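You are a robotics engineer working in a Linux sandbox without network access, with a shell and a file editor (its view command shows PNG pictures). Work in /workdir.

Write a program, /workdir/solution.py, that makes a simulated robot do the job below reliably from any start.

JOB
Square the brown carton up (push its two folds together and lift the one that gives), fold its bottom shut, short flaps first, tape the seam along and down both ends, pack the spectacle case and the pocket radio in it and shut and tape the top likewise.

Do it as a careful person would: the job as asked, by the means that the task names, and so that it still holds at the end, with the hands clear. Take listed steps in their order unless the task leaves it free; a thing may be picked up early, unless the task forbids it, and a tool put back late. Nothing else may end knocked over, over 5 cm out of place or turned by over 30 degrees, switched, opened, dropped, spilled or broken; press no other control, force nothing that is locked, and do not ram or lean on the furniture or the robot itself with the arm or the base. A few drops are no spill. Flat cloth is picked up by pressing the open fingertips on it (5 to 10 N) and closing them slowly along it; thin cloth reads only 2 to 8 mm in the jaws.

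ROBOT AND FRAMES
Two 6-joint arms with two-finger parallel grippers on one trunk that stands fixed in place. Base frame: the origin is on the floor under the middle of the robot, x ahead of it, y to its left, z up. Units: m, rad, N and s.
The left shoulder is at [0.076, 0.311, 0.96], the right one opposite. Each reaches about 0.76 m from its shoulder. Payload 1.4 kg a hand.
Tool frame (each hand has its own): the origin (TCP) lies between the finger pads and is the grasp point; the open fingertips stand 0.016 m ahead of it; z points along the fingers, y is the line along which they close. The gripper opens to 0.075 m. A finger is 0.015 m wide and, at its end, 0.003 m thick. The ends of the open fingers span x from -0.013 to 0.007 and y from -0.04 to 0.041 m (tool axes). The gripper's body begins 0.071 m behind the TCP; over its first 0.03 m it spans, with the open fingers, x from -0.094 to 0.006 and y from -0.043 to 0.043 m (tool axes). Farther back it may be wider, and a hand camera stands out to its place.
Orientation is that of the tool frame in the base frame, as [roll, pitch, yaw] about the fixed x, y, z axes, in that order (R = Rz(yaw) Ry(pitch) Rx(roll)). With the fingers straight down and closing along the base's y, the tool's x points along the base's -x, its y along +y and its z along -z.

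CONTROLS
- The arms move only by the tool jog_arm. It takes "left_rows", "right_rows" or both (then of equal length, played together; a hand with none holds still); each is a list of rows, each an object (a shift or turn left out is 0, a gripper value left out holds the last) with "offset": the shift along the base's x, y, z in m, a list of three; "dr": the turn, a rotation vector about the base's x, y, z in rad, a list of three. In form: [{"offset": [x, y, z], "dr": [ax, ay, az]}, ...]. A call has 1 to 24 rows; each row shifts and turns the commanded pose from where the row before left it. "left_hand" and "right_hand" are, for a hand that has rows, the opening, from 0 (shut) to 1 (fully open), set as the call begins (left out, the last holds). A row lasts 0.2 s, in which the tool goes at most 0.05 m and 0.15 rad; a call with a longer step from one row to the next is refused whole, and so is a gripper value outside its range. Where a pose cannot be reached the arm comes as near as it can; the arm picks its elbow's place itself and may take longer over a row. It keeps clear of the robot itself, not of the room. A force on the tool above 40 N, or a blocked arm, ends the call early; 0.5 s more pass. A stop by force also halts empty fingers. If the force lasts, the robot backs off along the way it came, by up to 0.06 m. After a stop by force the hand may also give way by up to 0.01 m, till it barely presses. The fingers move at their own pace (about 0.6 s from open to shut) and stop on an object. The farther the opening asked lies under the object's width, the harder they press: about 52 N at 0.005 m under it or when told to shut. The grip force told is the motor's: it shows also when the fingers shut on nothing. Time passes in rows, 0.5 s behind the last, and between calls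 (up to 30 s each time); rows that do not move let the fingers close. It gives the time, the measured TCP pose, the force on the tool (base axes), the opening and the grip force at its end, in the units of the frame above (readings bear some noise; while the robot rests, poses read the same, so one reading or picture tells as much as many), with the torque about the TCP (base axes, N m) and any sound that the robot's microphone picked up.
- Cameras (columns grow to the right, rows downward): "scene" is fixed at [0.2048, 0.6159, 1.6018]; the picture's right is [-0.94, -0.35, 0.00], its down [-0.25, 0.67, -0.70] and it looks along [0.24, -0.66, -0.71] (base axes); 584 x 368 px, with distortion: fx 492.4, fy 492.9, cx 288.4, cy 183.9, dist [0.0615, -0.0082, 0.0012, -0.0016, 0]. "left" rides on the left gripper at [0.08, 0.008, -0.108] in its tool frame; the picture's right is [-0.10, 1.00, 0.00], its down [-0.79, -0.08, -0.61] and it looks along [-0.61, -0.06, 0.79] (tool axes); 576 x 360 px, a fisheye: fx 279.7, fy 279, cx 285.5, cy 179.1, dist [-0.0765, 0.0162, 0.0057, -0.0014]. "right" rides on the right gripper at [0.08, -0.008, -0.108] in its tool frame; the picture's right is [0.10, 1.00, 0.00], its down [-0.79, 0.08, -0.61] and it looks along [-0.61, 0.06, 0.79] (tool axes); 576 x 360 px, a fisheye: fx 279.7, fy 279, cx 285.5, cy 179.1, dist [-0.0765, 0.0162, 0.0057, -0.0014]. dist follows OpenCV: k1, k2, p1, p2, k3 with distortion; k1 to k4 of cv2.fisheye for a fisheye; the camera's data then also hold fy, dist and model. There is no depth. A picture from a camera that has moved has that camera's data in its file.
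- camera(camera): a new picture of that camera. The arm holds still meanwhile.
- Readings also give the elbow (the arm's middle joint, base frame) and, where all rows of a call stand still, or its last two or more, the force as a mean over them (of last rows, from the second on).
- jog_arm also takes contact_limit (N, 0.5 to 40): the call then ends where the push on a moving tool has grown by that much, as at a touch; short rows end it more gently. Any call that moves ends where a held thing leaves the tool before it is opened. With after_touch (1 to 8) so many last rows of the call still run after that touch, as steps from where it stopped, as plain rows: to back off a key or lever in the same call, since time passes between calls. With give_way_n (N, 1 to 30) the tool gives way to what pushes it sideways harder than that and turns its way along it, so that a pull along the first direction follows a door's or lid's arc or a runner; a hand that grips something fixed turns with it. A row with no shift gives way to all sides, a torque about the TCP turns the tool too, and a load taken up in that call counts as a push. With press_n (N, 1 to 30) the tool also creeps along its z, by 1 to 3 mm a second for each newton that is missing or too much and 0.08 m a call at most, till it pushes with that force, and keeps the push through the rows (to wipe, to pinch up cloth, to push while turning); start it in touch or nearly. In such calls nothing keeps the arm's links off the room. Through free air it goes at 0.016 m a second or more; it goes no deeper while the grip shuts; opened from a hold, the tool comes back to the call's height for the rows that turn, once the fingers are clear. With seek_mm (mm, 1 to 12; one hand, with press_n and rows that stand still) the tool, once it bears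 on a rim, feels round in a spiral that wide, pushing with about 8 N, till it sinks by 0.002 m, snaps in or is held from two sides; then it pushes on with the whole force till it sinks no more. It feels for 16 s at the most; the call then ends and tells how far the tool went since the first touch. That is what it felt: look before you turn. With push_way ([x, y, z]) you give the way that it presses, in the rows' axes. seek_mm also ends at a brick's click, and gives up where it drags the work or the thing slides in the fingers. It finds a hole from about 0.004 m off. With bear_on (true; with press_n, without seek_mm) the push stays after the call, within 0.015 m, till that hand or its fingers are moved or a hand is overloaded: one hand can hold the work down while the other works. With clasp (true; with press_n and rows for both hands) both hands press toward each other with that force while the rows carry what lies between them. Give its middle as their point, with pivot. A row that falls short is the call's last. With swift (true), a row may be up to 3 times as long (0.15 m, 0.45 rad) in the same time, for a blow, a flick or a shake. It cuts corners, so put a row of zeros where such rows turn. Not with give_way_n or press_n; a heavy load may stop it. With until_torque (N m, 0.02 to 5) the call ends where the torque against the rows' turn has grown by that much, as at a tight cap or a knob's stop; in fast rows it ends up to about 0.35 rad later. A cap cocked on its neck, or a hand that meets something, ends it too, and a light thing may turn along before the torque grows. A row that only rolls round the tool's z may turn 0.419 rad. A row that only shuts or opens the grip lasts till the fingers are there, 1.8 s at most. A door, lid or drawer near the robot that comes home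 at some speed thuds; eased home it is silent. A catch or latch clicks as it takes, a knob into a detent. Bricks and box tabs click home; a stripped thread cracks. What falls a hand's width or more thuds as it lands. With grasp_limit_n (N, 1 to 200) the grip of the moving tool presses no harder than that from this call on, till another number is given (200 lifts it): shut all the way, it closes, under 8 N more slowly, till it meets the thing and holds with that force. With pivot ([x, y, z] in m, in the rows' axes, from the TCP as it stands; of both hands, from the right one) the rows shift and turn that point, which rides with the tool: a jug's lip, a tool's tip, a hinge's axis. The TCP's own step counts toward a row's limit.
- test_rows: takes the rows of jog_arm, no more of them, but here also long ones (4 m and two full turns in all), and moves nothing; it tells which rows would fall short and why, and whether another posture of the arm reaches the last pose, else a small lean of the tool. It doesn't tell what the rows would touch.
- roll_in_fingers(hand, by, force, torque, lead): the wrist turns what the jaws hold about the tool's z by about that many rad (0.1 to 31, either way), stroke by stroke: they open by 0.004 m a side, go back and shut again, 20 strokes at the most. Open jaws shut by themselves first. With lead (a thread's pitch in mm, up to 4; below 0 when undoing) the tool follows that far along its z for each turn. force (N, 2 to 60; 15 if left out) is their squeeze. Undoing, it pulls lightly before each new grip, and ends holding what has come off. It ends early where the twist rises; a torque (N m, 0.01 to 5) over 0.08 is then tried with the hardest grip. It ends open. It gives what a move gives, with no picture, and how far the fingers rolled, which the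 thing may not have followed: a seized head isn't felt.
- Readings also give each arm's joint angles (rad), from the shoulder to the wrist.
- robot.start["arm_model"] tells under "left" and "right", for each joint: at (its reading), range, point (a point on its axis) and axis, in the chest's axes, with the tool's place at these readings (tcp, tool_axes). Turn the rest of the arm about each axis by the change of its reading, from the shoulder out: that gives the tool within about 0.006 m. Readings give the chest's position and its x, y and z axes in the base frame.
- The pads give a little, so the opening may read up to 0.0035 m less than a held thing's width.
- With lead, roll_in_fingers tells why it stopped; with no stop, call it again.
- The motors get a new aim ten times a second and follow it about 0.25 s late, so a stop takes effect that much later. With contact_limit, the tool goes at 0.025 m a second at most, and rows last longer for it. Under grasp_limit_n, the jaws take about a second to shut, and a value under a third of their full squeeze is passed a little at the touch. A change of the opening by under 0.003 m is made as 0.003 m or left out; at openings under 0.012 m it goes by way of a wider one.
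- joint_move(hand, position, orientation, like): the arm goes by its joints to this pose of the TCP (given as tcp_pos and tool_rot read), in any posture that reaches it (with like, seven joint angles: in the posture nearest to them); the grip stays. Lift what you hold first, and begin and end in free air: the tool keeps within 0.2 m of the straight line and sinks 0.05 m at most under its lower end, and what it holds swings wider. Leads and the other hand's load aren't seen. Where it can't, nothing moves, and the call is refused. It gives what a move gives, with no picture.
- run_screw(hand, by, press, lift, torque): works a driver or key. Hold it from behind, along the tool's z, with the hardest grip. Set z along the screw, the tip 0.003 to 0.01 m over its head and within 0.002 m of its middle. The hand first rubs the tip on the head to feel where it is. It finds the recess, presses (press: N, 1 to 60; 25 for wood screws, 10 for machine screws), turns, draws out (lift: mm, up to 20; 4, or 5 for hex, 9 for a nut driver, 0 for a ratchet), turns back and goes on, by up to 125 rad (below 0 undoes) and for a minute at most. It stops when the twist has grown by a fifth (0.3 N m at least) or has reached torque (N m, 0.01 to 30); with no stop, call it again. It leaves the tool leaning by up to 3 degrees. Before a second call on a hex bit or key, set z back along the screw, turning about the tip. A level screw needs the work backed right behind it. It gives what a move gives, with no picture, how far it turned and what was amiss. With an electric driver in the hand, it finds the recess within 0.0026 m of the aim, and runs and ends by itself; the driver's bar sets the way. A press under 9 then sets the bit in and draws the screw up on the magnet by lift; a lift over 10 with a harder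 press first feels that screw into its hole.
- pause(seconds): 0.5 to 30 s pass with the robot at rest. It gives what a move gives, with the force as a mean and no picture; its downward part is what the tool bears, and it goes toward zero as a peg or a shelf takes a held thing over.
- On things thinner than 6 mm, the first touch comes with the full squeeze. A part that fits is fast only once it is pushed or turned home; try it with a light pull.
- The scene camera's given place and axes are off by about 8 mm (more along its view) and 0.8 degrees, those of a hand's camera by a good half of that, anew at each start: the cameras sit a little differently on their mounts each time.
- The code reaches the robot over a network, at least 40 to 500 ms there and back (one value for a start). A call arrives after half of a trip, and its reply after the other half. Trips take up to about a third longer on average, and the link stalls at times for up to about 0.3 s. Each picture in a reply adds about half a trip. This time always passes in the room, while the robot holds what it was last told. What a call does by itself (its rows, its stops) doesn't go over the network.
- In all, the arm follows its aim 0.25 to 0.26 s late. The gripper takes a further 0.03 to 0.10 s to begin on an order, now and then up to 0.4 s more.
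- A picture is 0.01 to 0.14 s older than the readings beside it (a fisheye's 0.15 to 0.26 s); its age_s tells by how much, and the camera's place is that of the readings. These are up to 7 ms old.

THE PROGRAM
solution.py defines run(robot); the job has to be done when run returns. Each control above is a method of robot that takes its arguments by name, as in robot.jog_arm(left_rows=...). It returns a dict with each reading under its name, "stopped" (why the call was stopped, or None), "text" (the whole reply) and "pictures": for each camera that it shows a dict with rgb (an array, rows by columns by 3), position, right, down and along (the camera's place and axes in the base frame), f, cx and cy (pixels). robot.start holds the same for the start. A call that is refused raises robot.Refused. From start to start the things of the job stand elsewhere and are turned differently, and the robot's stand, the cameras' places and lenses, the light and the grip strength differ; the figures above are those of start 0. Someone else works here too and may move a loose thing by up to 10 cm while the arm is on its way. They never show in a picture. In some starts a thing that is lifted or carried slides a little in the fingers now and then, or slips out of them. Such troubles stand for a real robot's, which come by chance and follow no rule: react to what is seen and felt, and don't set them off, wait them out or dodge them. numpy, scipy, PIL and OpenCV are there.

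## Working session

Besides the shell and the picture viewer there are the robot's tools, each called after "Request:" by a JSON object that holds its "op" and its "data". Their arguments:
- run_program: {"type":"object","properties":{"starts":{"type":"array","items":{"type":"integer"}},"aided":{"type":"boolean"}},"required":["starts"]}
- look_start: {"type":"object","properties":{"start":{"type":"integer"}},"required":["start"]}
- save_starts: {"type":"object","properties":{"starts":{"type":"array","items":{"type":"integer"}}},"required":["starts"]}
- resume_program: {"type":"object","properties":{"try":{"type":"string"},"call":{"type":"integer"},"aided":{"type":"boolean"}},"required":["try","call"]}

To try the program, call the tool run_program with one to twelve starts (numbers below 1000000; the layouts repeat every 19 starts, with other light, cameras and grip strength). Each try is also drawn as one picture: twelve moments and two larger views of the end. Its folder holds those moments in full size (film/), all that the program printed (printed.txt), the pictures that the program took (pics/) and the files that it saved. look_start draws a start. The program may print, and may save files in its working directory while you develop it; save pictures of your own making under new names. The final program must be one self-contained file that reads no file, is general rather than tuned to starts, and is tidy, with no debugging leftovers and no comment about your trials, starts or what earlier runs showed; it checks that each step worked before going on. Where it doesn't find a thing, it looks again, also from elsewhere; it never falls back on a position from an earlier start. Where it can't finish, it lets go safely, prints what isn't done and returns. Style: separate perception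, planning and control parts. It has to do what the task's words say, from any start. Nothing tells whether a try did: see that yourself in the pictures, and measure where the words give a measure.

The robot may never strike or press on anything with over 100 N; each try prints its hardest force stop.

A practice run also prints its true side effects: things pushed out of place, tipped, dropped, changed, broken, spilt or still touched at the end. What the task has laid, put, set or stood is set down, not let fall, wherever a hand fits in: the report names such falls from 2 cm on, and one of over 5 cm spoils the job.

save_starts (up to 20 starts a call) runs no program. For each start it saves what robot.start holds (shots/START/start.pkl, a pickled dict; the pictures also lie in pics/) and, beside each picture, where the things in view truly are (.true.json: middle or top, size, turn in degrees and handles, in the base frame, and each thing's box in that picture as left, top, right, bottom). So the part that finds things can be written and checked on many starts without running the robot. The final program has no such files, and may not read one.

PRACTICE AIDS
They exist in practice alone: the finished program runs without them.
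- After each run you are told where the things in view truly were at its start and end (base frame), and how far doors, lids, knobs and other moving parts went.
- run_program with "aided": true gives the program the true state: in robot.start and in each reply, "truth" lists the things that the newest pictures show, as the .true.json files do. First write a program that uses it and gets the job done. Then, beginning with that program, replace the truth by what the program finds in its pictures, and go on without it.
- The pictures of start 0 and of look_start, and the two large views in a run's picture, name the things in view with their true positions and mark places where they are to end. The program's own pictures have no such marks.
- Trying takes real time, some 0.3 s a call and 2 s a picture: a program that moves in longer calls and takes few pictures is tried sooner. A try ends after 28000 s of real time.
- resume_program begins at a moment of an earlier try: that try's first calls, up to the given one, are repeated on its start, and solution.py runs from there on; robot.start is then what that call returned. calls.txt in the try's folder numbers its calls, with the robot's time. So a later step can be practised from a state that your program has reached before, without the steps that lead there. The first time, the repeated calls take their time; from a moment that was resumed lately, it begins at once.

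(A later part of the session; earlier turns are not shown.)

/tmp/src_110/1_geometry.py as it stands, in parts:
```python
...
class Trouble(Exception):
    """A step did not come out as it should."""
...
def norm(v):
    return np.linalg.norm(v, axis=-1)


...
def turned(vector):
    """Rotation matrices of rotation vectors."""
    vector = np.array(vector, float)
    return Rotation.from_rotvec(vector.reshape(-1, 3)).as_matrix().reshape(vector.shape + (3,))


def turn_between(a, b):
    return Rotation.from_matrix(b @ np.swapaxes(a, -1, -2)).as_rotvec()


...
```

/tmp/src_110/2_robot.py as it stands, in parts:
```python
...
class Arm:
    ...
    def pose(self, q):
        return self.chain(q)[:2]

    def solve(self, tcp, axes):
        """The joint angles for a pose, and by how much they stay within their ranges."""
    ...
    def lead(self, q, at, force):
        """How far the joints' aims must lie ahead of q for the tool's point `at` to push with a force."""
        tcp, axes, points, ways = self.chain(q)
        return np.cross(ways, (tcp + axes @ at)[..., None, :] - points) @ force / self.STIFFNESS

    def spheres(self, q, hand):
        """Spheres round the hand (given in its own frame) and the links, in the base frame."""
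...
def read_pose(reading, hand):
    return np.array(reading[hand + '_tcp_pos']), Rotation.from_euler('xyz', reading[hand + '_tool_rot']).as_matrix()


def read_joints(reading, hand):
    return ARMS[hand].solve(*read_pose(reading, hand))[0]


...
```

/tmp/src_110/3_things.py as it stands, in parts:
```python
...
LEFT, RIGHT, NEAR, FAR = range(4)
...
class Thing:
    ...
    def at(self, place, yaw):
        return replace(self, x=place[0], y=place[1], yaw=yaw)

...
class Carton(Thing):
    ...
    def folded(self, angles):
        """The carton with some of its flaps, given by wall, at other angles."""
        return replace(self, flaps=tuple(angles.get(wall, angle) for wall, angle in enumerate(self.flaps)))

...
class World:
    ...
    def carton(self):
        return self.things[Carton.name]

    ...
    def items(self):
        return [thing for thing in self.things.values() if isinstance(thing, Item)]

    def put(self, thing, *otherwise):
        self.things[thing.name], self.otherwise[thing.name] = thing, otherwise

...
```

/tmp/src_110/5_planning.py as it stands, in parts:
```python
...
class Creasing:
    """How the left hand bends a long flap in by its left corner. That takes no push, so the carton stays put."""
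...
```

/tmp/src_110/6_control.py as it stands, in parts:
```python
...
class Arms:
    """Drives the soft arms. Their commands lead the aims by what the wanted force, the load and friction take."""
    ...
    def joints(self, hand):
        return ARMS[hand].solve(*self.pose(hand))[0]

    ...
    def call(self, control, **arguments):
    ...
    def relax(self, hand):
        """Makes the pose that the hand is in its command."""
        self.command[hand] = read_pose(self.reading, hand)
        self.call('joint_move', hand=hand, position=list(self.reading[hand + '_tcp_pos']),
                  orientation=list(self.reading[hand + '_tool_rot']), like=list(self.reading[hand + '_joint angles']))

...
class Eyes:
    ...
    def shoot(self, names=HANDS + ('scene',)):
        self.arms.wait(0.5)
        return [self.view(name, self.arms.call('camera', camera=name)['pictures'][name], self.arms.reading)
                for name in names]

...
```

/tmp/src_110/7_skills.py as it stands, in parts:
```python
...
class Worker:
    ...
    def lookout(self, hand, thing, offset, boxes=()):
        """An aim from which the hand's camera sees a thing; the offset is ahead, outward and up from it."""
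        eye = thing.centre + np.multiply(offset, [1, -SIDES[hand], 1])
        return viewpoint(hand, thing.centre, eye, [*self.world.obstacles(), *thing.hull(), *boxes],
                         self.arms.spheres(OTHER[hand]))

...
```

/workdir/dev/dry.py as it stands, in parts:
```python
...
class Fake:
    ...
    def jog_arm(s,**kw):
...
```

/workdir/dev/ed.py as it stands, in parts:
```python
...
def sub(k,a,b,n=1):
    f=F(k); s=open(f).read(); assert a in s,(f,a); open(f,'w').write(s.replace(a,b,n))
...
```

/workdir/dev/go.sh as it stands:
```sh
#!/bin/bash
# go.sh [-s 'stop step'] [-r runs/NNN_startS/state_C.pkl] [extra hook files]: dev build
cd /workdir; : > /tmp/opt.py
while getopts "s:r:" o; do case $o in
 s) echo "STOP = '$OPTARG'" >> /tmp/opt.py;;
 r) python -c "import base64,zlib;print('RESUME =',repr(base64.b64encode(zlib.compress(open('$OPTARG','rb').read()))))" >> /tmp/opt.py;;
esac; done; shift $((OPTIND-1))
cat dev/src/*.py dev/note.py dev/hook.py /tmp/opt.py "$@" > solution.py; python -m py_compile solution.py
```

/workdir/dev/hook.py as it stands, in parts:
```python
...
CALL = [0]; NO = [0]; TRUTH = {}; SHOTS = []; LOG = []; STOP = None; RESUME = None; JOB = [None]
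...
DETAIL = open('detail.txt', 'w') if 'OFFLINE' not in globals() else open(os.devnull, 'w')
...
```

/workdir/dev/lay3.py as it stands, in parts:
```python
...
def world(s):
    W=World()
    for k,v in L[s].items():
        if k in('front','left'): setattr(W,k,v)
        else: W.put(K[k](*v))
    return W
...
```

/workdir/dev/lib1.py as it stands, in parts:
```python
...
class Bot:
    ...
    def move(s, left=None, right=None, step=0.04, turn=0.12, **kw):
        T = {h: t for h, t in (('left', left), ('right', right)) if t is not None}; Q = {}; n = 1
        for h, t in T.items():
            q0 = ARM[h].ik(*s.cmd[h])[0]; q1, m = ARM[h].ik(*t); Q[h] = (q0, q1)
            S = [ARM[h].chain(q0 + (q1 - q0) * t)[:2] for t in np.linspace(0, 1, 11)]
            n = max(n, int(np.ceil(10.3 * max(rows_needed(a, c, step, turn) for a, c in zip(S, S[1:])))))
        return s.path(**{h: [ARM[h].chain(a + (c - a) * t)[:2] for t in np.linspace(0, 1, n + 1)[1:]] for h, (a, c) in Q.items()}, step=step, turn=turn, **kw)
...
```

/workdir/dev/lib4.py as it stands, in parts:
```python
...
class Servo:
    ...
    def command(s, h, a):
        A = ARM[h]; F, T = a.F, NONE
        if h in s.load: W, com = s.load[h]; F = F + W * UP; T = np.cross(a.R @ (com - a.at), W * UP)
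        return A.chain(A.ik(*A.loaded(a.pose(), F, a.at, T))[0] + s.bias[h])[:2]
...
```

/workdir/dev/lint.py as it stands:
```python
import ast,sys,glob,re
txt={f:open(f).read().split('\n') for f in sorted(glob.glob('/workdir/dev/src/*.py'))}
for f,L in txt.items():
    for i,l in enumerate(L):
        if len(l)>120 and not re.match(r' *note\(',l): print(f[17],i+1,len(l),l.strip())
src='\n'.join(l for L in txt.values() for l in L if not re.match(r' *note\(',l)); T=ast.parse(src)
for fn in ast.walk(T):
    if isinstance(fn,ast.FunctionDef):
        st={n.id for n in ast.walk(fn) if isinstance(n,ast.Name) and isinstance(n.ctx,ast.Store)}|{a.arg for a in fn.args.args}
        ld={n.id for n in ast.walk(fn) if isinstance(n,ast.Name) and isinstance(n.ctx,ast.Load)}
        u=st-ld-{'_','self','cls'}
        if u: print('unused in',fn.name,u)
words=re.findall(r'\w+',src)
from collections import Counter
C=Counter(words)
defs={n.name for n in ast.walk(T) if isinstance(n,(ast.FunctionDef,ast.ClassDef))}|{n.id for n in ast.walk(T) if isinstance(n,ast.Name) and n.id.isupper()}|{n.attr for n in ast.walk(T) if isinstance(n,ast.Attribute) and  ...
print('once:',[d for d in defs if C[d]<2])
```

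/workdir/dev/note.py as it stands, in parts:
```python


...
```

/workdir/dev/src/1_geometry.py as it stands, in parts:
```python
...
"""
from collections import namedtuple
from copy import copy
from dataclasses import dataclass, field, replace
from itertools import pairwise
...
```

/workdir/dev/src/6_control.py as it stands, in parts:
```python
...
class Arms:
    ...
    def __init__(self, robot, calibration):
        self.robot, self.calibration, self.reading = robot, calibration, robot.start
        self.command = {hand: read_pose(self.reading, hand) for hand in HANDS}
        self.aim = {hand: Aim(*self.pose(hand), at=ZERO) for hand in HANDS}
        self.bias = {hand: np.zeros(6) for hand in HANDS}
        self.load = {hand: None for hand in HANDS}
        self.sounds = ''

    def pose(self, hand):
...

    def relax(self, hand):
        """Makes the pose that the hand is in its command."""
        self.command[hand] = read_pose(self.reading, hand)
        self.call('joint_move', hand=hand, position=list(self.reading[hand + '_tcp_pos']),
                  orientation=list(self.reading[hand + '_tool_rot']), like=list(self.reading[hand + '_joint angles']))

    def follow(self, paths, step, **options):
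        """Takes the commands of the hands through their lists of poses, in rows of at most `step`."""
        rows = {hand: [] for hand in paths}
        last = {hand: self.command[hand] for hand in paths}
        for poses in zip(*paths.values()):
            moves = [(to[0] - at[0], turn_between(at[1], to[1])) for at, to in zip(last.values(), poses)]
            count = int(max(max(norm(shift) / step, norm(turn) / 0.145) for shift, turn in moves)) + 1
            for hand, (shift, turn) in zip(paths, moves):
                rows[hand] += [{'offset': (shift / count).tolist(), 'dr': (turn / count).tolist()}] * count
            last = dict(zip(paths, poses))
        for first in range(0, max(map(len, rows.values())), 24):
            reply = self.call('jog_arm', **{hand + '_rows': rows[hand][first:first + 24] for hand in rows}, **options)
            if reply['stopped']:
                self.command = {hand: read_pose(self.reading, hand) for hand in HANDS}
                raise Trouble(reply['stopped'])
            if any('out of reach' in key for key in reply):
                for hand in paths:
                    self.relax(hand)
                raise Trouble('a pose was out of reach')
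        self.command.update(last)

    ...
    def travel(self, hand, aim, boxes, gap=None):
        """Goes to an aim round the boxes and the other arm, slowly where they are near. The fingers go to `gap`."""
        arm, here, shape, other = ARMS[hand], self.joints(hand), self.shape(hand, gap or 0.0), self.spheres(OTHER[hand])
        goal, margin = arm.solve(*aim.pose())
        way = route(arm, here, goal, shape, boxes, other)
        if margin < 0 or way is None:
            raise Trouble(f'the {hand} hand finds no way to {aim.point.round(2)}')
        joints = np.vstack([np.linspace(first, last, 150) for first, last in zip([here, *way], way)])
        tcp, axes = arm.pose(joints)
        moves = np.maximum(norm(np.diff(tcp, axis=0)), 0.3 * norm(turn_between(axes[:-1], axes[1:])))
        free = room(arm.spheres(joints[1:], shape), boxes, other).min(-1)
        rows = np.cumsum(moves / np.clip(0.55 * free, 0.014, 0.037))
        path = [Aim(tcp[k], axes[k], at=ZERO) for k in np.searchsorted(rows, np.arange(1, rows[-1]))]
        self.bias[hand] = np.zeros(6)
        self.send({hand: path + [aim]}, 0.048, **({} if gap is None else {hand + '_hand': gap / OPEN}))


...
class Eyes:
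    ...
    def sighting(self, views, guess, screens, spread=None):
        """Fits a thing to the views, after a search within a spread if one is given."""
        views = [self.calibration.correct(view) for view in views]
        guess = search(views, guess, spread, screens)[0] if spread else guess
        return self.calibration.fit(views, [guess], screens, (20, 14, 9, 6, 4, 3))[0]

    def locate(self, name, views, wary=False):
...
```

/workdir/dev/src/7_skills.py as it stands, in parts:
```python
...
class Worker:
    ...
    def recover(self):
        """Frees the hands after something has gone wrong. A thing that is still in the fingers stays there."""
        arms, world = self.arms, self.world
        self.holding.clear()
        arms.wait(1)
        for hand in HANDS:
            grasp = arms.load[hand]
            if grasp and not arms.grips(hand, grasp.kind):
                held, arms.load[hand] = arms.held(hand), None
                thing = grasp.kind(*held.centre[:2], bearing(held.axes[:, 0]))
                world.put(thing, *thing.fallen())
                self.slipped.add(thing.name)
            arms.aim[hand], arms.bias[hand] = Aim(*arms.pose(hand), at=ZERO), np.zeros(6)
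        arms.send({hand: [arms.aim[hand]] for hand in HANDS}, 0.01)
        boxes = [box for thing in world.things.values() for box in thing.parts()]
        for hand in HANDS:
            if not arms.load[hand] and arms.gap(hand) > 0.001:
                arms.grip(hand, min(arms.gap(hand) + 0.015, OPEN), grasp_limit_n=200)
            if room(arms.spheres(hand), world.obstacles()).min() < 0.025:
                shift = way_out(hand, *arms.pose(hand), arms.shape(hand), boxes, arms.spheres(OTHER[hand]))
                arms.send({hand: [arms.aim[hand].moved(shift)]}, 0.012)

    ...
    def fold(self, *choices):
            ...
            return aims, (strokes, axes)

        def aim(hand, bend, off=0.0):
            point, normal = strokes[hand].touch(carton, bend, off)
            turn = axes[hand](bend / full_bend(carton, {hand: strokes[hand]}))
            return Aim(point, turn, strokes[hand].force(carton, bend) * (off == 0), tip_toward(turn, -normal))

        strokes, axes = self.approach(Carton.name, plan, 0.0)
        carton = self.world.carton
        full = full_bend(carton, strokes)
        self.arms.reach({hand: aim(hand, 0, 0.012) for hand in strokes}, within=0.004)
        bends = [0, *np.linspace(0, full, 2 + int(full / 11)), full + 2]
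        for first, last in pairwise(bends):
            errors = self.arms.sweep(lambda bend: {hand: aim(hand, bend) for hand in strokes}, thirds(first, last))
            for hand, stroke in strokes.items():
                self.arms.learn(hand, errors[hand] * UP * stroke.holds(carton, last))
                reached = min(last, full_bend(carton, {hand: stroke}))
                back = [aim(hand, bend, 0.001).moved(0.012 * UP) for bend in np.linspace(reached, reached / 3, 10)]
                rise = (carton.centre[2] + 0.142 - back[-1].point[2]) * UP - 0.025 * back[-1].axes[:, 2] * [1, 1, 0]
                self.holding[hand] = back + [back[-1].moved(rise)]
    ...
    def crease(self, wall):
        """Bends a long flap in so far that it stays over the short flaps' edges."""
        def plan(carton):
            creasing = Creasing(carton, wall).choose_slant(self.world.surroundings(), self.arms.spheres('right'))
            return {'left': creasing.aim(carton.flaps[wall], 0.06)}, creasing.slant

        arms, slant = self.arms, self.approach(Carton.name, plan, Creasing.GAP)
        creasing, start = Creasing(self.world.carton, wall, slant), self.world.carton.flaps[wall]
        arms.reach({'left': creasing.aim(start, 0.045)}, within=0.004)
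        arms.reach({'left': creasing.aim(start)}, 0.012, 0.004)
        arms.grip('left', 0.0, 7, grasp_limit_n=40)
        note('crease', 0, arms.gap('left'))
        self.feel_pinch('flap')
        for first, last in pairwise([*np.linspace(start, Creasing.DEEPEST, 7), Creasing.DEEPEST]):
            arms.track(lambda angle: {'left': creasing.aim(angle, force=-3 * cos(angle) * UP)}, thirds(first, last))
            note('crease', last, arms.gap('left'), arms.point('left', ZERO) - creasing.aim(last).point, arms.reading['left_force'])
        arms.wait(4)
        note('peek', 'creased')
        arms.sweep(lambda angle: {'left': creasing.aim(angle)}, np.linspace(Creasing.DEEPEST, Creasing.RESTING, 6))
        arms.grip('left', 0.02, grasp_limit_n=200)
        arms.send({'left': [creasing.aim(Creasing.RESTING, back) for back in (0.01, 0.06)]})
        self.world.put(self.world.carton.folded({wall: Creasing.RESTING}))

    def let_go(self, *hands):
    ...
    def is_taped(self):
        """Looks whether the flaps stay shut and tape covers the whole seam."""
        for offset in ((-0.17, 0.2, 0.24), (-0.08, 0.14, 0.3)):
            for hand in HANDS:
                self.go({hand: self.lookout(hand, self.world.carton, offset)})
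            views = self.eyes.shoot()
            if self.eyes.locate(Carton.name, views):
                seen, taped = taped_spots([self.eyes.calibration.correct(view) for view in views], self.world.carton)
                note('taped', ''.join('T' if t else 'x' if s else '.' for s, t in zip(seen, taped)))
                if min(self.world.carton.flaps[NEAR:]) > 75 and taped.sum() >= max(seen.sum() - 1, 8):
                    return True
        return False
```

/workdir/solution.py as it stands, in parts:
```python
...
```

```bash
cd /workdir/dev; cat ed.py; cat > /tmp/e.py <<'E'
from ed import *
sub(1, "from collections import namedtuple\n", "from collections import namedtuple\nfrom contextlib import suppress\n")
sub(6, """        self.load = {hand: None for hand in HANDS}
        self.sounds = ''
""", """        self.load = {hand: None for hand in HANDS}
        self.sounds, self.adrift = '', set()
""")
sub(6, '''    def relax(self, hand):
        """Makes the pose that the hand is in its command."""
        self.command[hand] = read_pose(self.reading, hand)
        self.call('joint_move', hand=hand, position=list(self.reading[hand + '_tcp_pos']),
                  orientation=list(self.reading[hand + '_tool_rot']), like=list(self.reading[hand + '_joint angles']))
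''', '''    def move(self, control, **arguments):
        """A call that moves the arms. If it falls short they sag off their commands, which are then only guessed."""
        reply = self.call(control, **arguments)
        if reply['stopped'] or any('out of reach' in key for key in reply):
            self.command, self.adrift = {hand: read_pose(self.reading, hand) for hand in HANDS}, set(HANDS)
            raise Trouble(reply['stopped'] or 'a pose was out of reach')

    def anchor(self, hand):
        """Sets a command that is only guessed outright, to the one that holds the hand at its aim, if it can."""
        if hand in self.adrift:
            tcp, axes = self.lead(hand, self.aim[hand])
            with suppress(Trouble):
                self.move('joint_move', hand=hand, position=tcp.tolist(), like=list(self.reading[hand + '_joint angles']),
                          orientation=Rotation.from_matrix(axes).as_euler('xyz').tolist())
                self.command[hand] = tcp, axes
                self.adrift.remove(hand)
''')
sub(6, """            reply = self.call('jog_arm', **{hand + '_rows': rows[hand][first:first + 24] for hand in rows}, **options)
            if reply['stopped']:
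                self.command = {hand: read_pose(self.reading, hand) for hand in HANDS}
                raise Trouble(reply['stopped'])
            if any('out of reach' in key for key in reply):
                for hand in paths:
                    self.relax(hand)
                raise Trouble('a pose was out of reach')
""", """            self.move('jog_arm', **{hand + '_rows': rows[hand][first:first + 24] for hand in rows}, **options)
""")
sub(6, """        arm, here, shape, other = ARMS[hand], self.joints(hand), self.shape(hand, gap or 0.0), self.spheres(OTHER[hand])
""", """        self.anchor(hand)
        arm, here, shape, other = ARMS[hand], self.joints(hand), self.shape(hand, gap or 0.0), self.spheres(OTHER[hand])
""")
sub(7, """            arms.aim[hand], arms.bias[hand] = Aim(*arms.pose(hand), at=ZERO), np.zeros(6)
""", """            arms.aim[hand], arms.bias[hand] = Aim(*arms.pose(hand), at=ZERO), np.zeros(6)
            arms.anchor(hand)
""")
sub(6, '''        """Fits a thing to the views, after a search within a spread if one is given."""
''', '''        """Fits a thing to the views, after a search within a spread if one is given.

        Brown things behind a standing carton can draw its flaps away, so it is fitted once more, closely.
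        """
''')
sub(6, """        return self.calibration.fit(views, [guess], screens, (20, 14, 9, 6, 4, 3))[0]
""", """        wide = self.calibration.fit(views, [guess], screens, (20, 14, 9, 6, 4, 3))[0]
        if not isinstance(guess, Carton) or guess.lying:
            return wide
        close = self.calibration.fit(views, [guess.at(wide.thing.place, wide.thing.yaw)], screens, (9, 6, 4, 3))[0]
        return close if close.agreement > wide.agreement - 0.03 else wide
""")
sub(7, """        creasing, start = Creasing(self.world.carton, wall, slant), self.world.carton.flaps[wall]
""", """        carton = self.world.carton
        creasing, start = Creasing(carton, wall, slant), carton.flaps[wall]
        self.world.put(carton, carton.folded({wall: Creasing.RESTING}), carton.folded({wall: 0}))
""")
sub(7, """        self.world.put(self.world.carton.folded({wall: Creasing.RESTING}))
""", """        self.world.put(carton.folded({wall: Creasing.RESTING}), carton)
""")
sub(7, """                self.go({hand: self.lookout(hand, self.world.carton, offset)})
            views = self.eyes.shoot()
""", """                self.go({hand: self.lookout(hand, self.world.carton, offset)})
            self.world.put(*(self.world.carton.folded({NEAR: angle, FAR: angle}) for angle in (90, 52)))
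            views = self.eyes.shoot()
""")
sub(7, "flaps[NEAR:]) > 75 and taped", "flaps[NEAR:]) > 66 and taped")
E
PYTHONPATH=. python /tmp/e.py; cd ..; python dev/lint.py; grep -n "def put" -A8 dev/src/3_things.py; awk 'length>120{print FILENAME": "FNR}' dev/src/*.py; grep -n "world.put(self.world.carton" dev/src/*.py
```

```text
import re,glob
def F(k): return glob.glob('/workdir/dev/src/%d_*.py'%k)[0]
def sub(k,a,b,n=1):
    f=F(k); s=open(f).read(); assert a in s,(f,a); open(f,'w').write(s.replace(a,b,n))
def put(k,head,text):
    """replace the def/class starting with head (incl. indentation) by text"""
    f=F(k); L=open(f).read().split('\n'); i=[n for n,l in enumerate(L) if l.startswith(head)]; assert len(i)==1,(head,i); i=i[0]
    ind=len(head)-len(head.lstrip()); j=i+1
    while j<len(L) and (not L[j].strip() or len(L[j])-len(L[j].lstrip())>ind): j+=1
    while not L[j-1].strip(): j-=1
    new=text.strip('\n').split('\n') if text.strip() else []
    if not new:
        while j<len(L) and not L[j].strip(): j+=1
    open(f,'w').write('\n'.join(L[:i]+new+L[j:]))
def before(k,head,text):
    f=F(k); s=open(f).read(); assert s.count('\n'+head)==1,(head,s.count('\n'+head))
    open(f,'w').write(s.replace('\n'+head,'\n'+text.strip('\n')+('\n\n' if head.startswith(' ') else '\n\n\n')+head))
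6 70 122 self.move('joint_move', hand=hand, position=tcp.tolist(), like=list(self.reading[hand + '_joint angles']),
once: []
334:    def put(self, thing, *otherwise):
335-        self.things[thing.name], self.otherwise[thing.name] = thing, otherwise
336-
337-    def without(self, *names):
338-        world = copy(self)
339-        world.things = {name: thing for name, thing in self.things.items() if name not in names}
340-        return world
341-
342-    def obstacles(self, *without):
dev/src/5_planning.py: 162
dev/src/6_control.py: 70
dev/src/6_control.py: 165
dev/src/6_control.py: 271
dev/src/7_skills.py: 319
dev/src/7_skills.py: 417
dev/src/8_job.py:66:        self.world.put(self.world.carton.folded({NEAR: 50, FAR: 50}), self.world.carton.folded({NEAR: 30, FAR: 30}))
dev/src/8_job.py:78:            self.world.put(self.world.carton.folded({LEFT: 90, RIGHT: 90}))
dev/src/8_job.py:90:            self.world.put(self.world.carton.folded({LEFT: 92}))
dev/src/8_job.py:93:            self.world.put(self.world.carton.folded({RIGHT: 90}))
```

```bash
cd /workdir/dev; cat > /tmp/e.py <<'E'
from ed import *
sub(7, "self.world.put(carton.folded({wall: Creasing.RESTING}), carton)\n", "self.world.put(carton.folded({wall: Creasing.RESTING}))\n")
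sub(7, "self.world.put(*(self.world.carton.folded({NEAR: angle, FAR: angle}) for angle in (90, 52)))", "self.world.put(self.world.carton.folded({NEAR: 90, FAR: 90}))")
sub(6, """            tcp, axes = self.lead(hand, self.aim[hand])
            with suppress(Trouble):
                self.move('joint_move', hand=hand, position=tcp.tolist(), like=list(self.reading[hand + '_joint angles']),
                          orientation=Rotation.from_matrix(axes).as_euler('xyz').tolist())
""", """            (tcp, axes), posture = self.lead(hand, self.aim[hand]), list(self.reading[hand + '_joint angles'])
            with suppress(Trouble):
                self.move('joint_move', hand=hand, position=tcp.tolist(), like=posture,
                          orientation=Rotation.from_matrix(axes).as_euler('xyz').tolist())
""")
E
PYTHONPATH=. python /tmp/e.py; cd ..; python dev/lint.py; dev/go.sh
```

```text
once: []
```

Request:
{"op": "run_program", "data": {"starts": [1007,1010], "aided": true}}

```text
start 1007: the program ran to its end; ended at 1023 s after 623 calls; force stops 0; side effects: tape gun is still touched; picture: runs/115_start1007/film.png
truly, at the start (base frame, m): spectacle case middle [0.456, 0.22, 0.757], turned 0.0 degrees; brown carton inside top [0.486, -0.071, 0.813], turned -121.0 degrees; pocket radio middle [0.538, 0.217, 0.77], turned 86.0 degrees; brown carton right wall middle [0.425, -0.25, 0.739], turned to 2.0 degrees (shut 90.0, open 0.0); brown carton right bottom flap middle [0.357, -0.209, 0.739], turned to -0.0 degrees (shut 90.0, open 0.0); red tape gun middle [0.497, -0.593, 0.764], turned -3.0 degrees; brown carton back wall middle [0.443, -0.22, 0.746], turned to 178.0 degrees (shut 90.0, open 0.0); brown carton back bottom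 flap middle [0.371, -0.177, 0.746], turned to 0.0 degrees (shut 90.0, open 0.0); brown carton back top flap middle [0.515, -0.263, 0.746], turned to 0.0 degrees (shut 90.0, open 0.0); lost property tray middle [0.496, 0.218, 0.742], turned -2.0 degrees
truly, at the end (base frame, m): brown carton middle [0.55, -0.02, 0.782], turned -38.0 degrees; spectacle case middle [0.547, -0.079, 0.76], turned 56.0 degrees; pocket radio middle [0.524, -0.135, 0.773], turned 145.0 degrees; red tape gun middle [0.665, -0.212, 0.987], turned -5.0 degrees; brown carton front top flap middle [0.533, -0.042, 0.854], turned to 47.2 degrees (shut 90.0, open 0.0); brown carton back top flap middle [0.474, -0.118, 0.852], turned to 50.4 degrees (shut 90.0, open 0.0); brown carton left top flap middle [0.444, -0.035, 0.818], turned to 98.9 degrees (shut 90.0, open 0.0); brown carton right top flap middle [0.562, -0.125, 0.826], turned to 87.0 degrees (shut 90.0, open 0.0); brown carton left wall middle [0.415, -0.012, 0.782], turned to 90.3 degrees (shut 90.0, open 0.0); brown carton back wall middle [0.456, -0.141, 0.782], turned to 89.7 degrees (shut 90.0, open 0.0); brown carton right wall middle [0.592, -0.149, 0.782], turned to 90.3 degrees (shut 90.0, open 0.0); brown carton back bottom flap middle [0.479, -0.111, 0.737], turned to 90.0 degrees (shut 90.0, open 0.0); brown carton right bottom flap middle [0.562, -0.125, 0.74], turned to 89.7 degrees (shut 90.0, open 0.0); carton leaflet middle [0.827, -0.213, 0.868], turned -90.0 degrees; lost property tray middle [0.496, 0.218, 0.742], turned -2.0 degrees
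truly, parts that move: brown carton right wall turns from 90 (shut) to 0 (open) degrees: 2 at the start, 2 to 135 on the way, 90.3 at the end; brown carton right bottom flap turns from 90 (shut) to 0 (open) degrees: -0 at the start, -0.1 to 160.9 on the way, 89.7 at the end; brown carton back wall turns from 90 (shut) to 0 (open) degrees: 178 at the start, 45 to 178 on the way, 89.7 at the end; brown carton back bottom flap turns from 90 (shut) to 0 (open) degrees: 0 at the start, -9.1 to 90.5 on the way, 90 at the end; brown carton back top flap turns from 90 (shut) to 0 (open) degrees: 0 at the start, -1.3 to 89.5 on the way, 50.4 at the end; brown carton left bottom flap turns from 90 (shut) to 0 (open) degrees: 0 at the start, 0 to 160.8 on the way, 89.7 at the end; brown carton front bottom flap turns from 90 (shut) to 0 (open) degrees: 0 at the start, -1.6 to 90.5 on the way, 90 at the end; brown carton left wall turns from 90 (shut) to 0 (open) degrees: 2 at the start, 2 to 135 on the way, 90.3 at the end
#0 finding the    #6 survey True cart ERR -3 -3 z0.741 y-0.9 c=2 tape ERR -7 -4 z0.764 y-0.7 t0  pock ERR 5 -2 z0.770 y-1.0 t0  spec ERR 4 -1 z0.757 y-1.2 t0  tray ERR 2 -2 z0.742 y0.8 t0 
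#6 making room #6 squaring the #65 standing it  #89 folding the  #203 laying the t #228 taping the b load 0.773 [-9 1 2] (1.5 -1.26 0.246)
  #291 STOP stopped in row 5 (right hand): the arm was blocked; the commanded pose is now the measured one []
#291 TROUBLE ['seal', 'tape', 'roll', 'follow_', 'move']
Trouble: stopped in row 5 (right hand): the arm was blocked; the commanded pose is now the measured one.
  #295 STOP stopped in row 1 (right hand): the arm was blocked; the commanded pose is now the measured one []
#295 TROUBLE ['recover', 'follow_', 'move']
Trouble: stopped in row 1 (right hand): the arm was blocked; the commanded pose is now the measured one.
taped TTTTTTTTTTT
#320 turning the  #386 standing it  #411 packing the  #443 packing the  #480 folding the  #609 taping the t   #623 STOP stopped in row 14 (right hand): the arm was blocked; the commanded pose is now the measured one []
#623 TROUBLE ['seal', 'tape', 'sight_gun', 'go', 'travel', 'follow_', 'move']
end #623 t=1023 cpu=89

start 1010: the program ran to its end; ended at 1370 s after 772 calls; force stops 0; side effects: none; picture: runs/115_start1010/film.png
truly, at the start (base frame, m): brown carton middle [0.481, -0.267, 0.737], turned -79.0 degrees; spectacle case middle [0.421, 0.017, 0.757], turned -173.0 degrees; brown carton inside top [0.442, -0.275, 0.813], turned -79.0 degrees; pocket radio middle [0.339, 0.009, 0.77], turned -87.0 degrees; brown carton left bottom flap middle [0.395, -0.248, 0.743], turned to 0.0 degrees (shut 90.0, open 0.0); brown carton front bottom flap middle [0.399, -0.284, 0.737], turned to 0.0 degrees (shut 90.0, open 0.0); brown carton left wall middle [0.474, -0.233, 0.743], turned to 2.0 degrees (shut 90.0, open 0.0); brown carton back bottom flap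 middle [0.428, -0.43, 0.746], turned to 0.0 degrees (shut 90.0, open 0.0); brown carton back wall middle [0.51, -0.414, 0.746], turned to 178.0 degrees (shut 90.0, open 0.0); brown carton left top flap middle [0.552, -0.217, 0.743], turned to 0.0 degrees (shut 90.0, open 0.0); brown carton front top flap middle [0.563, -0.25, 0.737], turned to 0.0 degrees (shut 90.0, open 0.0); lost property tray middle [0.381, 0.013, 0.742], turned -175.0 degrees; brown carton back top flap middle [0.593, -0.397, 0.746], turned to 0.0 degrees (shut 90.0, open 0.0); carton leaflet middle [0.714, -0.231, 0.868], turned -84.0 degrees
truly, at the end (base frame, m): brown carton middle [0.571, -0.193, 0.782], turned -71.0 degrees; brown carton back top flap middle [0.461, -0.23, 0.828], turned to 90.2 degrees (shut 90.0, open 0.0); brown carton back wall middle [0.425, -0.243, 0.782], turned to 89.8 degrees (shut 90.0, open 0.0); brown carton left top flap middle [0.473, -0.148, 0.818], turned to 98.7 degrees (shut 90.0, open 0.0); brown carton right top flap middle [0.522, -0.287, 0.824], turned to 89.9 degrees (shut 90.0, open 0.0); brown carton back bottom flap middle [0.461, -0.23, 0.737], turned to 90.0 degrees (shut 90.0, open 0.0); brown carton front top flap middle [0.534, -0.205, 0.828], turned to 90.3 degrees (shut 90.0, open 0.0); brown carton left wall middle [0.461, -0.112, 0.782], turned to 90.2 degrees (shut 90.0, open 0.0); lost property tray middle [0.396, 0.015, 0.742], turned -174.0 degrees; carton leaflet middle [0.717, -0.231, 0.868], turned -85.0 degrees
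truly, parts that move: brown carton left bottom flap turns from 90 (shut) to 0 (open) degrees: 0 at the start, 0 to 160.7 on the way, 89.7 at the end; brown carton front bottom flap turns from 90 (shut) to 0 (open) degrees: 0 at the start, -1.2 to 90.5 on the way, 90 at the end; brown carton left wall turns from 90 (shut) to 0 (open) degrees: 2 at the start, 2 to 135 on the way, 90.2 at the end; brown carton back bottom flap turns from 90 (shut) to 0 (open) degrees: 0 at the start, -9.7 to 90.3 on the way, 90 at the end; brown carton back wall turns from 90 (shut) to 0 (open) degrees: 178 at the start, 45 to 178 on the way, 89.8 at the end; brown carton left top flap turns from 90 (shut) to 0 (open) degrees: 0 at the start, 0 to 163.1 on the way, 98.7 at the end; brown carton front top flap turns from 90 (shut) to 0 (open) degrees: 0 at the start, -8.7 to 90.3 on the way, 90.3 at the end; brown carton back top flap turns from 90 (shut) to 0 (open) degrees: 0 at the start, -1.1 to 90.3 on the way, 90.2 at the end
#0 finding the    #6 survey True cart ERR 5 -6 z0.742 y0.2 t0 c=2 tape ERR 3 -7 z0.764 y0.5 t0  pock ERR 7 -3 z0.770 y0.6 t0  spec ERR 7 -3 z0.757 y-0.6 t0  tray ERR 13 2 z0.742 y0.2 t0 
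#6 making room #36 squaring the #96 standing it  #120 folding the  #235 laying the t #261 taping the b load 0.764 [-6 1 2] (0.682 -0.646 -0.894)
taped TTTTTTTTTTT
#342 turning the  #389 standing it  #413 packing the  #444 packing the    #451 look NO 0.71/13.0 0.71/13.0,0.41/19.2 pock(0.337 0.166 -79.9) ERR 8 0 z0.770 y-0.9 t0 
#490 folding the  #621 taping the t load 0.745 [-11 0 -1] (0.914 -0.964 -0.51)
taped TTTTTTTTTTT
#698 putting the  #723 putting the  #770 taking the h The carton is packed and taped.
end #772 t=1370 cpu=95
```

```bash
cd /workdir; cat > dev/h_lead.py <<'E'
_move = Arms.move
def move_(self, control, **a):
    if control == 'jog_arm' and 'right_rows' in a:
        RC[0] = RC[0] if RC[0] is not None and CALL[0] == RC[1] else self.command['right']
        t, A = RC[0]
        for r in a['right_rows']: t, A = t + r['offset'], turned(np.array(r['dr'])) @ A
        RC[:] = [(t, A), CALL[0] + 1]
    before = read_pose(self.reading, 'right')
    try: return _move(self, control, **a)
    finally:
        if control == 'jog_arm' and 'right_rows' in a and self.load['right']:
            m = read_pose(self.reading, 'right'); q = ARMS['right'].solve(t, A)[0]
            print('#%d L rows %d pos %.3f ang %.3f moved %.3f' % (CALL[0], len(a['right_rows']), norm(t - m[0]), norm(turn_between(m[1], A)), norm(m[0] - before[0])), 'dq', np.round(q - read_joints(self.reading, 'right'), 2), 'q', q.round(2), 'F', self.reading['right_force'], file=DETAIL, flush=True)
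RC = [None, -1]
Arms.move = move_
MOST = 2
E
dev/go.sh -s 'turning the' -r runs/115_start1007/state_228.pkl dev/h_lead.py; grep -n "class Gun" -A32 dev/src/3_things.py | grep -n "WEIGHT\|MASS"
```

```text
5:264-    HEIGHT, WEIGHT, SQUEEZE = 0.021, 5.0, 200
8:267-    MASS_CENTRE, HUB, roaming = np.array([0.085, 0.018, 0.008]), ROLL, (0.15, 0.15, 180)
```

Request:
{"op": "resume_program", "data": {"try": "115_start1007", "call": 228, "aided": true}}

```text
start 1007: the program ran to its end; ended at 518 s after 80 calls; force stops 0; side effects: none; picture: runs/116_start1007/film.png
truly, at the start (base frame, m): spectacle case middle [0.456, 0.22, 0.757], turned 0.0 degrees; brown carton inside top [0.486, -0.071, 0.813], turned -121.0 degrees; pocket radio middle [0.538, 0.217, 0.77], turned 86.0 degrees; brown carton right wall middle [0.425, -0.25, 0.739], turned to 2.0 degrees (shut 90.0, open 0.0); brown carton right bottom flap middle [0.357, -0.209, 0.739], turned to -0.0 degrees (shut 90.0, open 0.0); red tape gun middle [0.497, -0.593, 0.764], turned -3.0 degrees; brown carton back wall middle [0.443, -0.22, 0.746], turned to 178.0 degrees (shut 90.0, open 0.0); brown carton back bottom flap middle [0.371, -0.177, 0.746], turned to 0.0 degrees (shut 90.0, open 0.0); brown carton back top flap middle [0.515, -0.263, 0.746], turned to 0.0 degrees (shut 90.0, open 0.0); lost property tray middle [0.496, 0.218, 0.742], turned -2.0 degrees
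truly, at the end (base frame, m): brown carton middle [0.443, -0.175, 0.856], turned -26.0 degrees; spectacle case middle [0.456, 0.22, 0.757], turned 0.0 degrees; brown carton inside top [0.477, -0.106, 0.896], turned -26.0 degrees; pocket radio middle [0.538, 0.217, 0.77], turned 86.0 degrees; brown carton left bottom flap middle [0.412, -0.077, 0.893], turned to 97.3 degrees (shut 90.0, open 0.0); brown carton front bottom flap middle [0.46, -0.141, 0.902], turned to 90.4 degrees (shut 90.0, open 0.0); brown carton left wall middle [0.379, -0.059, 0.856], turned to 87.4 degrees (shut 90.0, open 0.0); brown carton back bottom flap middle [0.499, -0.074, 0.902], turned to 90.5 degrees (shut 90.0, open 0.0); brown carton right bottom flap middle [0.547, -0.139, 0.893], turned to 97.5 degrees (shut 90.0, open 0.0); brown carton back wall middle [0.516, -0.04, 0.856], turned to 92.6 degrees (shut 90.0, open 0.0); brown carton left top flap middle [0.379, -0.059, 0.777], turned to -0.0 degrees (shut 90.0, open 0.0); brown carton right wall middle [0.58, -0.156, 0.856], turned to 87.4 degrees (shut 90.0, open 0.0); brown carton front top flap middle [0.444, -0.175, 0.773], turned to 1.0 degrees (shut 90.0, open 0.0); brown carton back top flap middle [0.516, -0.04, 0.773], turned to 0.1 degrees (shut 90.0, open 0.0); lost property tray middle [0.496, 0.218, 0.742], turned -2.0 degrees; red tape gun middle [0.466, -0.558, 0.764], turned 33.0 degrees
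truly, parts that move: brown carton right wall turns from 90 (shut) to 0 (open) degrees: 2 at the start, 2 to 135 on the way, 87.4 at the end; brown carton right bottom flap turns from 90 (shut) to 0 (open) degrees: -0 at the start, -0.1 to 160.9 on the way, 97.5 at the end; brown carton back wall turns from 90 (shut) to 0 (open) degrees: 178 at the start, 45 to 178 on the way, 92.6 at the end; brown carton back bottom flap turns from 90 (shut) to 0 (open) degrees: 0 at the start, -9.1 to 90.5 on the way, 90.5 at the end; brown carton back top flap turns from 90 (shut) to 0 (open) degrees: 0 at the start, -0.4 to 1.8 on the way, 0.1 at the end; brown carton left bottom flap turns from 90 (shut) to 0 (open) degrees: 0 at the start, 0 to 160.8 on the way, 97.3 at the end; brown carton front bottom flap turns from 90 (shut) to 0 (open) degrees: 0 at the start, -1.6 to 90.5 on the way, 90.4 at the end; brown carton left wall turns from 90 (shut) to 0 (open) degrees: 2 at the start, 2 to 135 on the way, 87.4 at the end
#228 taping the b load 0.77 [-10 1 1] (1.1 -1.44 0.275)
taped TTTTTTTTTTT
#308 turning the  end #308 t=517 cpu=5
```

```bash
cd /workdir; grep " L rows" runs/116_start1007/detail.txt | cut -c1-170; sed -n '/#609 t=/,$p' runs/115_start1007/detail.txt | cut -c1-200;  grep -A3 "#29[15] STOP" runs/115_start1007/detail.txt | cut -c1-200
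```

```text
#239 L rows 7 pos 0.027 ang 0.081 moved 0.024 dq [ 0.   -0.03 -0.01 -0.    0.07  0.  ] q [-0.86  0.84 -0.15  0.72  0.3   1.62] F [0.2, -0.5, -5.6]
#240 L rows 4 pos 0.026 ang 0.081 moved 0.075 dq [ 0.   -0.03 -0.01 -0.01  0.06 -0.  ] q [-0.86  0.72 -0.26  0.93  0.3   1.62] F [-0.5, 1.2, -5.4]
#241 L rows 24 pos 0.037 ang 0.098 moved 0.397 dq [ 0.   -0.03 -0.04 -0.03  0.03  0.01] q [-0.3   0.63 -0.67  0.43  0.79  0.05] F [7.3, -3.2, -1.1]
#242 L rows 14 pos 0.043 ang 0.153 moved 0.189 dq [ 0.   -0.04 -0.02 -0.07  0.03 -0.02] q [-0.02  0.57 -0.73  0.37  1.   -0.65] F [-5.2, 0.8, -7.5]
#257 L rows 4 pos 0.044 ang 0.161 moved 0.066 dq [ 0.   -0.03 -0.02 -0.09  0.02 -0.02] q [-0.02  0.42 -0.24 -0.    1.02 -0.62] F [7.3, -1.2, -2.2]
#258 L rows 3 pos 0.042 ang 0.154 moved 0.029 dq [ 0.   -0.03 -0.02 -0.09  0.02 -0.01] q [-0.    0.37 -0.07 -0.14  1.   -0.61] F [1.6, 0.1, -3.2]
#259 L rows 2 pos 0.040 ang 0.146 moved 0.009 dq [ 0.   -0.04 -0.01 -0.08  0.01 -0.01] q [ 0.01  0.34 -0.02 -0.17  0.99 -0.59] F [2.0, 0.0, -3.5]
#260 L rows 2 pos 0.040 ang 0.147 moved 0.012 dq [ 0.   -0.04 -0.01 -0.08  0.01 -0.01] q [ 0.02  0.3   0.04 -0.18  0.98 -0.59] F [2.0, -0.9, -3.5]
#261 L rows 6 pos 0.031 ang 0.082 moved 0.012 dq [ 0.01 -0.03 -0.01 -0.03  0.05  0.02] q [ 0.04  0.27  0.09 -0.15  1.   -0.53] F [2.3, -0.9, -3.8]
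#262 L rows 4 pos 0.032 ang 0.110 moved 0.005 dq [ 0.02 -0.03 -0.01  0.01  0.09  0.06] q [ 0.06  0.25  0.12 -0.12  1.02 -0.5 ] F [5.1, -2.7, -3.5]
#263 L rows 3 pos 0.038 ang 0.156 moved 0.001 dq [ 0.02 -0.03 -0.    0.03  0.11  0.09] q [ 0.06  0.25  0.13 -0.1   1.05 -0.47] F [4.7, -2.8, -5.5]
#264 L rows 3 pos 0.041 ang 0.153 moved 0.010 dq [ 0.02 -0.03 -0.02  0.03  0.12  0.09] q [ 0.06  0.24  0.09 -0.08  1.05 -0.47] F [4.1, -1.7, -4.8]
#265 L rows 3 pos 0.040 ang 0.155 moved 0.016 dq [ 0.02 -0.03 -0.02  0.03  0.12  0.08] q [ 0.06  0.24  0.03 -0.01  1.06 -0.47] F [2.2, -1.6, -5.9]
#266 L rows 15 pos 0.008 ang 0.037 moved 0.039 dq [ 0.01 -0.01  0.01 -0.02  0.   -0.01] q [ 0.08  0.18  0.02  0.07  0.94 -0.53] F [-2.1, 0.2, -2.4]
#267 L rows 4 pos 0.015 ang 0.036 moved 0.015 dq [ 0.01  0.01  0.03  0.   -0.01  0.  ] q [ 0.11  0.12  0.17 -0.    0.88 -0.53] F [1.6, -1.1, 3.1]
#268 L rows 3 pos 0.016 ang 0.058 moved 0.013 dq [ 0.01  0.01  0.02  0.02 -0.    0.01] q [ 0.13  0.08  0.22 -0.02  0.85 -0.52] F [1.4, -0.6, 2.7]
#271 L rows 6 pos 0.029 ang 0.113 moved 0.045 dq [ 0.    0.02  0.02  0.07 -0.    0.02] q [ 0.23 -0.07  0.41 -0.07  0.73 -0.59] F [3.4, -0.5, 4.1]
#272 L rows 6 pos 0.035 ang 0.134 moved 0.044 dq [0.01 0.01 0.02 0.07 0.01 0.03] q [ 0.37 -0.22  0.6  -0.13  0.58 -0.67] F [1.6, -0.4, 4.0]
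#273 L rows 6 pos 0.038 ang 0.144 moved 0.048 dq [0.01 0.02 0.02 0.08 0.01 0.05] q [ 0.54 -0.34  0.77 -0.22  0.39 -0.76] F [1.2, -0.8, 3.7]
#274 L rows 6 pos 0.036 ang 0.127 moved 0.048 dq [0.01 0.01 0.03 0.06 0.01 0.06] q [ 0.74 -0.42  0.9  -0.31  0.17 -0.83] F [1.2, 0.2, 1.6]
#275 L rows 5 pos 0.031 ang 0.113 moved 0.042 dq [0.   0.01 0.02 0.06 0.02 0.07] q [ 0.93 -0.45  0.98 -0.39 -0.03 -0.87] F [0.6, 0.4, 3.2]
#276 L rows 5 pos 0.026 ang 0.093 moved 0.033 dq [0.   0.01 0.01 0.05 0.02 0.07] q [ 1.08 -0.45  1.01 -0.45 -0.19 -0.9 ] F [0.3, 0.4, 2.6]
#277 L rows 5 pos 0.022 ang 0.069 moved 0.031 dq [0.01 0.02 0.02 0.02 0.01 0.06] q [ 1.23 -0.42  1.02 -0.5  -0.33 -0.91] F [0.9, 0.0, 2.2]
#280 L rows 4 pos 0.006 ang 0.029 moved 0.023 dq [ 0.01  0.01  0.01 -0.01  0.    0.03] q [ 1.33 -0.38  1.02 -0.59 -0.46 -0.97] F [1.2, 0.1, 1.0]
#281 L rows 5 pos 0.017 ang 0.063 moved 0.031 dq [ 0.   -0.01 -0.01 -0.05 -0.02 -0.02] q [ 1.46 -0.33  1.   -0.7  -0.6  -1.06] F [0.3, -0.8, -0.2]
#282 L rows 7 pos 0.022 ang 0.069 moved 0.041 dq [ 0.   -0.01 -0.02 -0.06 -0.02 -0.05] q [ 1.55 -0.19  1.05 -0.88 -0.73 -1.11] F [-0.3, 0.5, -2.6]
#283 L rows 3 pos 0.024 ang 0.089 moved 0.004 dq [-0.02 -0.   -0.01 -0.07 -0.04 -0.08] q [ 1.52 -0.19  1.07 -0.88 -0.75 -1.15] F [-4.2, 3.4, -3.6]
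#284 L rows 3 pos 0.026 ang 0.112 moved 0.012 dq [-0.02 -0.01 -0.01 -0.05 -0.06 -0.1 ] q [ 1.47 -0.19  1.09 -0.91 -0.71 -1.17] F [-3.5, 1.1, -3.2]
#285 L rows 3 pos 0.030 ang 0.133 moved 0.004 dq [-0.03 -0.01 -0.   -0.06 -0.07 -0.1 ] q [ 1.43 -0.19  1.13 -0.96 -0.66 -1.17] F [-4.3, 3.2, -2.7]
#286 L rows 3 pos 0.030 ang 0.144 moved 0.010 dq [-0.03  0.   -0.   -0.06 -0.09 -0.1 ] q [ 1.43 -0.15  1.15 -1.03 -0.67 -1.17] F [-4.2, 0.3, -2.2]
#287 L rows 3 pos 0.031 ang 0.152 moved 0.011 dq [-0.02 -0.   -0.   -0.06 -0.1  -0.1 ] q [ 1.43 -0.1   1.17 -1.1  -0.69 -1.17] F [-3.3, 2.3, -2.8]
#288 L rows 5 pos 0.033 ang 0.131 moved 0.026 dq [-0.02 -0.01 -0.02 -0.06 -0.07 -0.1 ] q [ 1.35 -0.26  1.12 -0.88 -0.58 -1.04] F [-2.3, 2.0, -5.3]
#289 L rows 5 pos 0.043 ang 0.154 moved 0.030 dq [-0.02 -0.02 -0.03 -0.07 -0.07 -0.11] q [ 1.22 -0.39  1.06 -0.7  -0.42 -0.92] F [-3.5, 2.3, -5.2]
#290 L rows 5 pos 0.052 ang 0.191 moved 0.031 dq [-0.03 -0.02 -0.03 -0.09 -0.07 -0.12] q [ 1.06 -0.46  0.99 -0.58 -0.23 -0.82] F [-4.8, 3.5, -3.9]
#291 L rows 5 pos 0.043 ang 0.140 moved 0.014 dq [ 0.   -0.01 -0.03 -0.1  -0.01 -0.04] q [ 1.13 -0.46  0.98 -0.6  -0.23 -0.75] F [0.0, 0.5, -5.6]
#293 L rows 11 pos 0.039 ang 0.122 moved 0.089 dq [-0.   -0.02 -0.02 -0.08 -0.01 -0.04] q [ 1.24 -0.5   0.64 -0.2  -0.33 -0.76] F [0.9, 0.2, -5.5]
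#294 L rows 24 pos 0.026 ang 0.091 moved 0.410 dq [-0.   -0.02 -0.02 -0.05  0.03  0.03] q [-0.1  -0.    0.05  0.49  0.12  0.87] F [2.8, -0.7, -3.0]
#295 L rows 18 pos 0.021 ang 0.083 moved 0.416 dq [-0.   -0.01 -0.02 -0.    0.08  0.01] q [-0.88  0.72 -0.18  0.84  0.28  1.61] F [-2.8, 3.7, -3.9]
#296 L rows 7 pos 0.019 ang 0.082 moved 0.062 dq [ 0.   -0.01 -0.01 -0.01  0.08  0.01] q [-0.88  0.84 -0.11  0.65  0.28  1.61] F [-0.5, -1.0, -3.8]
#297 L rows 2 pos 0.019 ang 0.078 moved 0.006 dq [ 0.   -0.01 -0.01 -0.01  0.07  0.01] q [-0.88  0.85 -0.1   0.65  0.28  1.62] F [0.0, 0.2, -4.6]
#298 L rows 9 pos 0.007 ang 0.030 moved 0.017 dq [ 0.    0.01  0.   -0.    0.03  0.01] q [-0.87  0.91 -0.08  0.61  0.25  1.62] F [0.4, -1.1, -0.3]
#609 t=990 taping the top
place taping_place 0.513 (0.502 -0.084 -38.5) 0.34
  #615 look ok 0.71/4.9 0.70/4.9 tape(0.402 -0.620 33.2) ERR -13 -9 z0.764 y0.2 t0 
gap 0.0218
  #623 STOP stopped in row 14 (right hand): the arm was blocked; the commanded pose is now the measured one []
  #623 lead right 0.086 ['tape', 'sight_gun', 'go', 'travel'] [0. 0. 0. 0. 0. 0.]
#623 TROUBLE ['seal', 'tape', 'sight_gun', 'go', 'travel', 'follow_', 'move']
  #291 STOP stopped in row 5 (right hand): the arm was blocked; the commanded pose is now the measured one []
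  #291 lead right 0.082 ['tape', 'roll', 'track', 'sweep'] [-0.   -0.   -0.01 -0.02 -0.01 -0.01]
#291 TROUBLE ['seal', 'tape', 'roll', 'follow_', 'move']
  #295 STOP stopped in row 1 (right hand): the arm was blocked; the commanded pose is now the measured one []
  #295 lead right 0.076 ['run', 'run', 'persist', 'recover'] [0. 0. 0. 0. 0. 0.]
#295 TROUBLE ['recover', 'follow_', 'move']
  #305 look ok 0.91/5.6,0.86/5.9 C(0.482 -0.117 -24.9 up c88.0 [87, 90, 88, 90]) ERR -8 -3 z0.856 y-0.9 t90 c=87 b:97/98/90/90 t:-0/-0/1/0
```

```bash
cd /workdir; cat > solution.py <<'E'
import numpy as np
from scipy.spatial.transform import Rotation as R
def run(robot):
    s = robot.start; h = 'right'
    print({k: v for k, v in s.items() if k.startswith('right') or k == 'stopped'})
    p0 = np.array(s[h + '_tcp_pos']); r0 = R.from_euler('xyz', s[h + '_tool_rot'])
    def show(tag, r, p, rot):
        print(tag, 'pos %.3f ang %.3f' % (np.linalg.norm(p - r[h + '_tcp_pos']), (rot * R.from_euler('xyz', r[h + '_tool_rot']).inv()).magnitude()), r[h + '_joint angles'], r[h + '_force'], r[h + '_ft_torque'], str(r.get('stopped'))[:22])
    for d, turn in (((0, 0, .05), (0, 0, 0)), ((0, 0, .08), (0, 0, 0)), ((0, -.05, .1), (0, 0, 0)), ((0.1, -.2, .1), (0, 0, 0)), ((0.1, -.2, .1), (0, 0, .5)), ((0.1, -.2, .1), (0, -.3, .5)), ((0.1, -.2, .1), (-.3, -.3, .5)), ((0.1, -.2, .1), (.3, -.3, .5))):
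        p, rot = p0 + d, R.from_rotvec(turn) * r0
        try:
            r = robot.joint_move(hand=h, position=p.tolist(), orientation=rot.as_euler('xyz').tolist(), like=s[h + '_joint angles'])
        except robot.Refused as e:
            print('refused', e); continue
        show('jm   ', r, p, rot)
        r = robot.jog_arm(right_rows=[{'offset': [0, 0, 0]}] * 3); show('still', r, p, rot)
        if not r['stopped']:
            r = robot.jog_arm(right_rows=[{'offset': [0, 0, 0.0003]}]); show('tiny ', r, p, rot)
E
```

```text
(no output)
```

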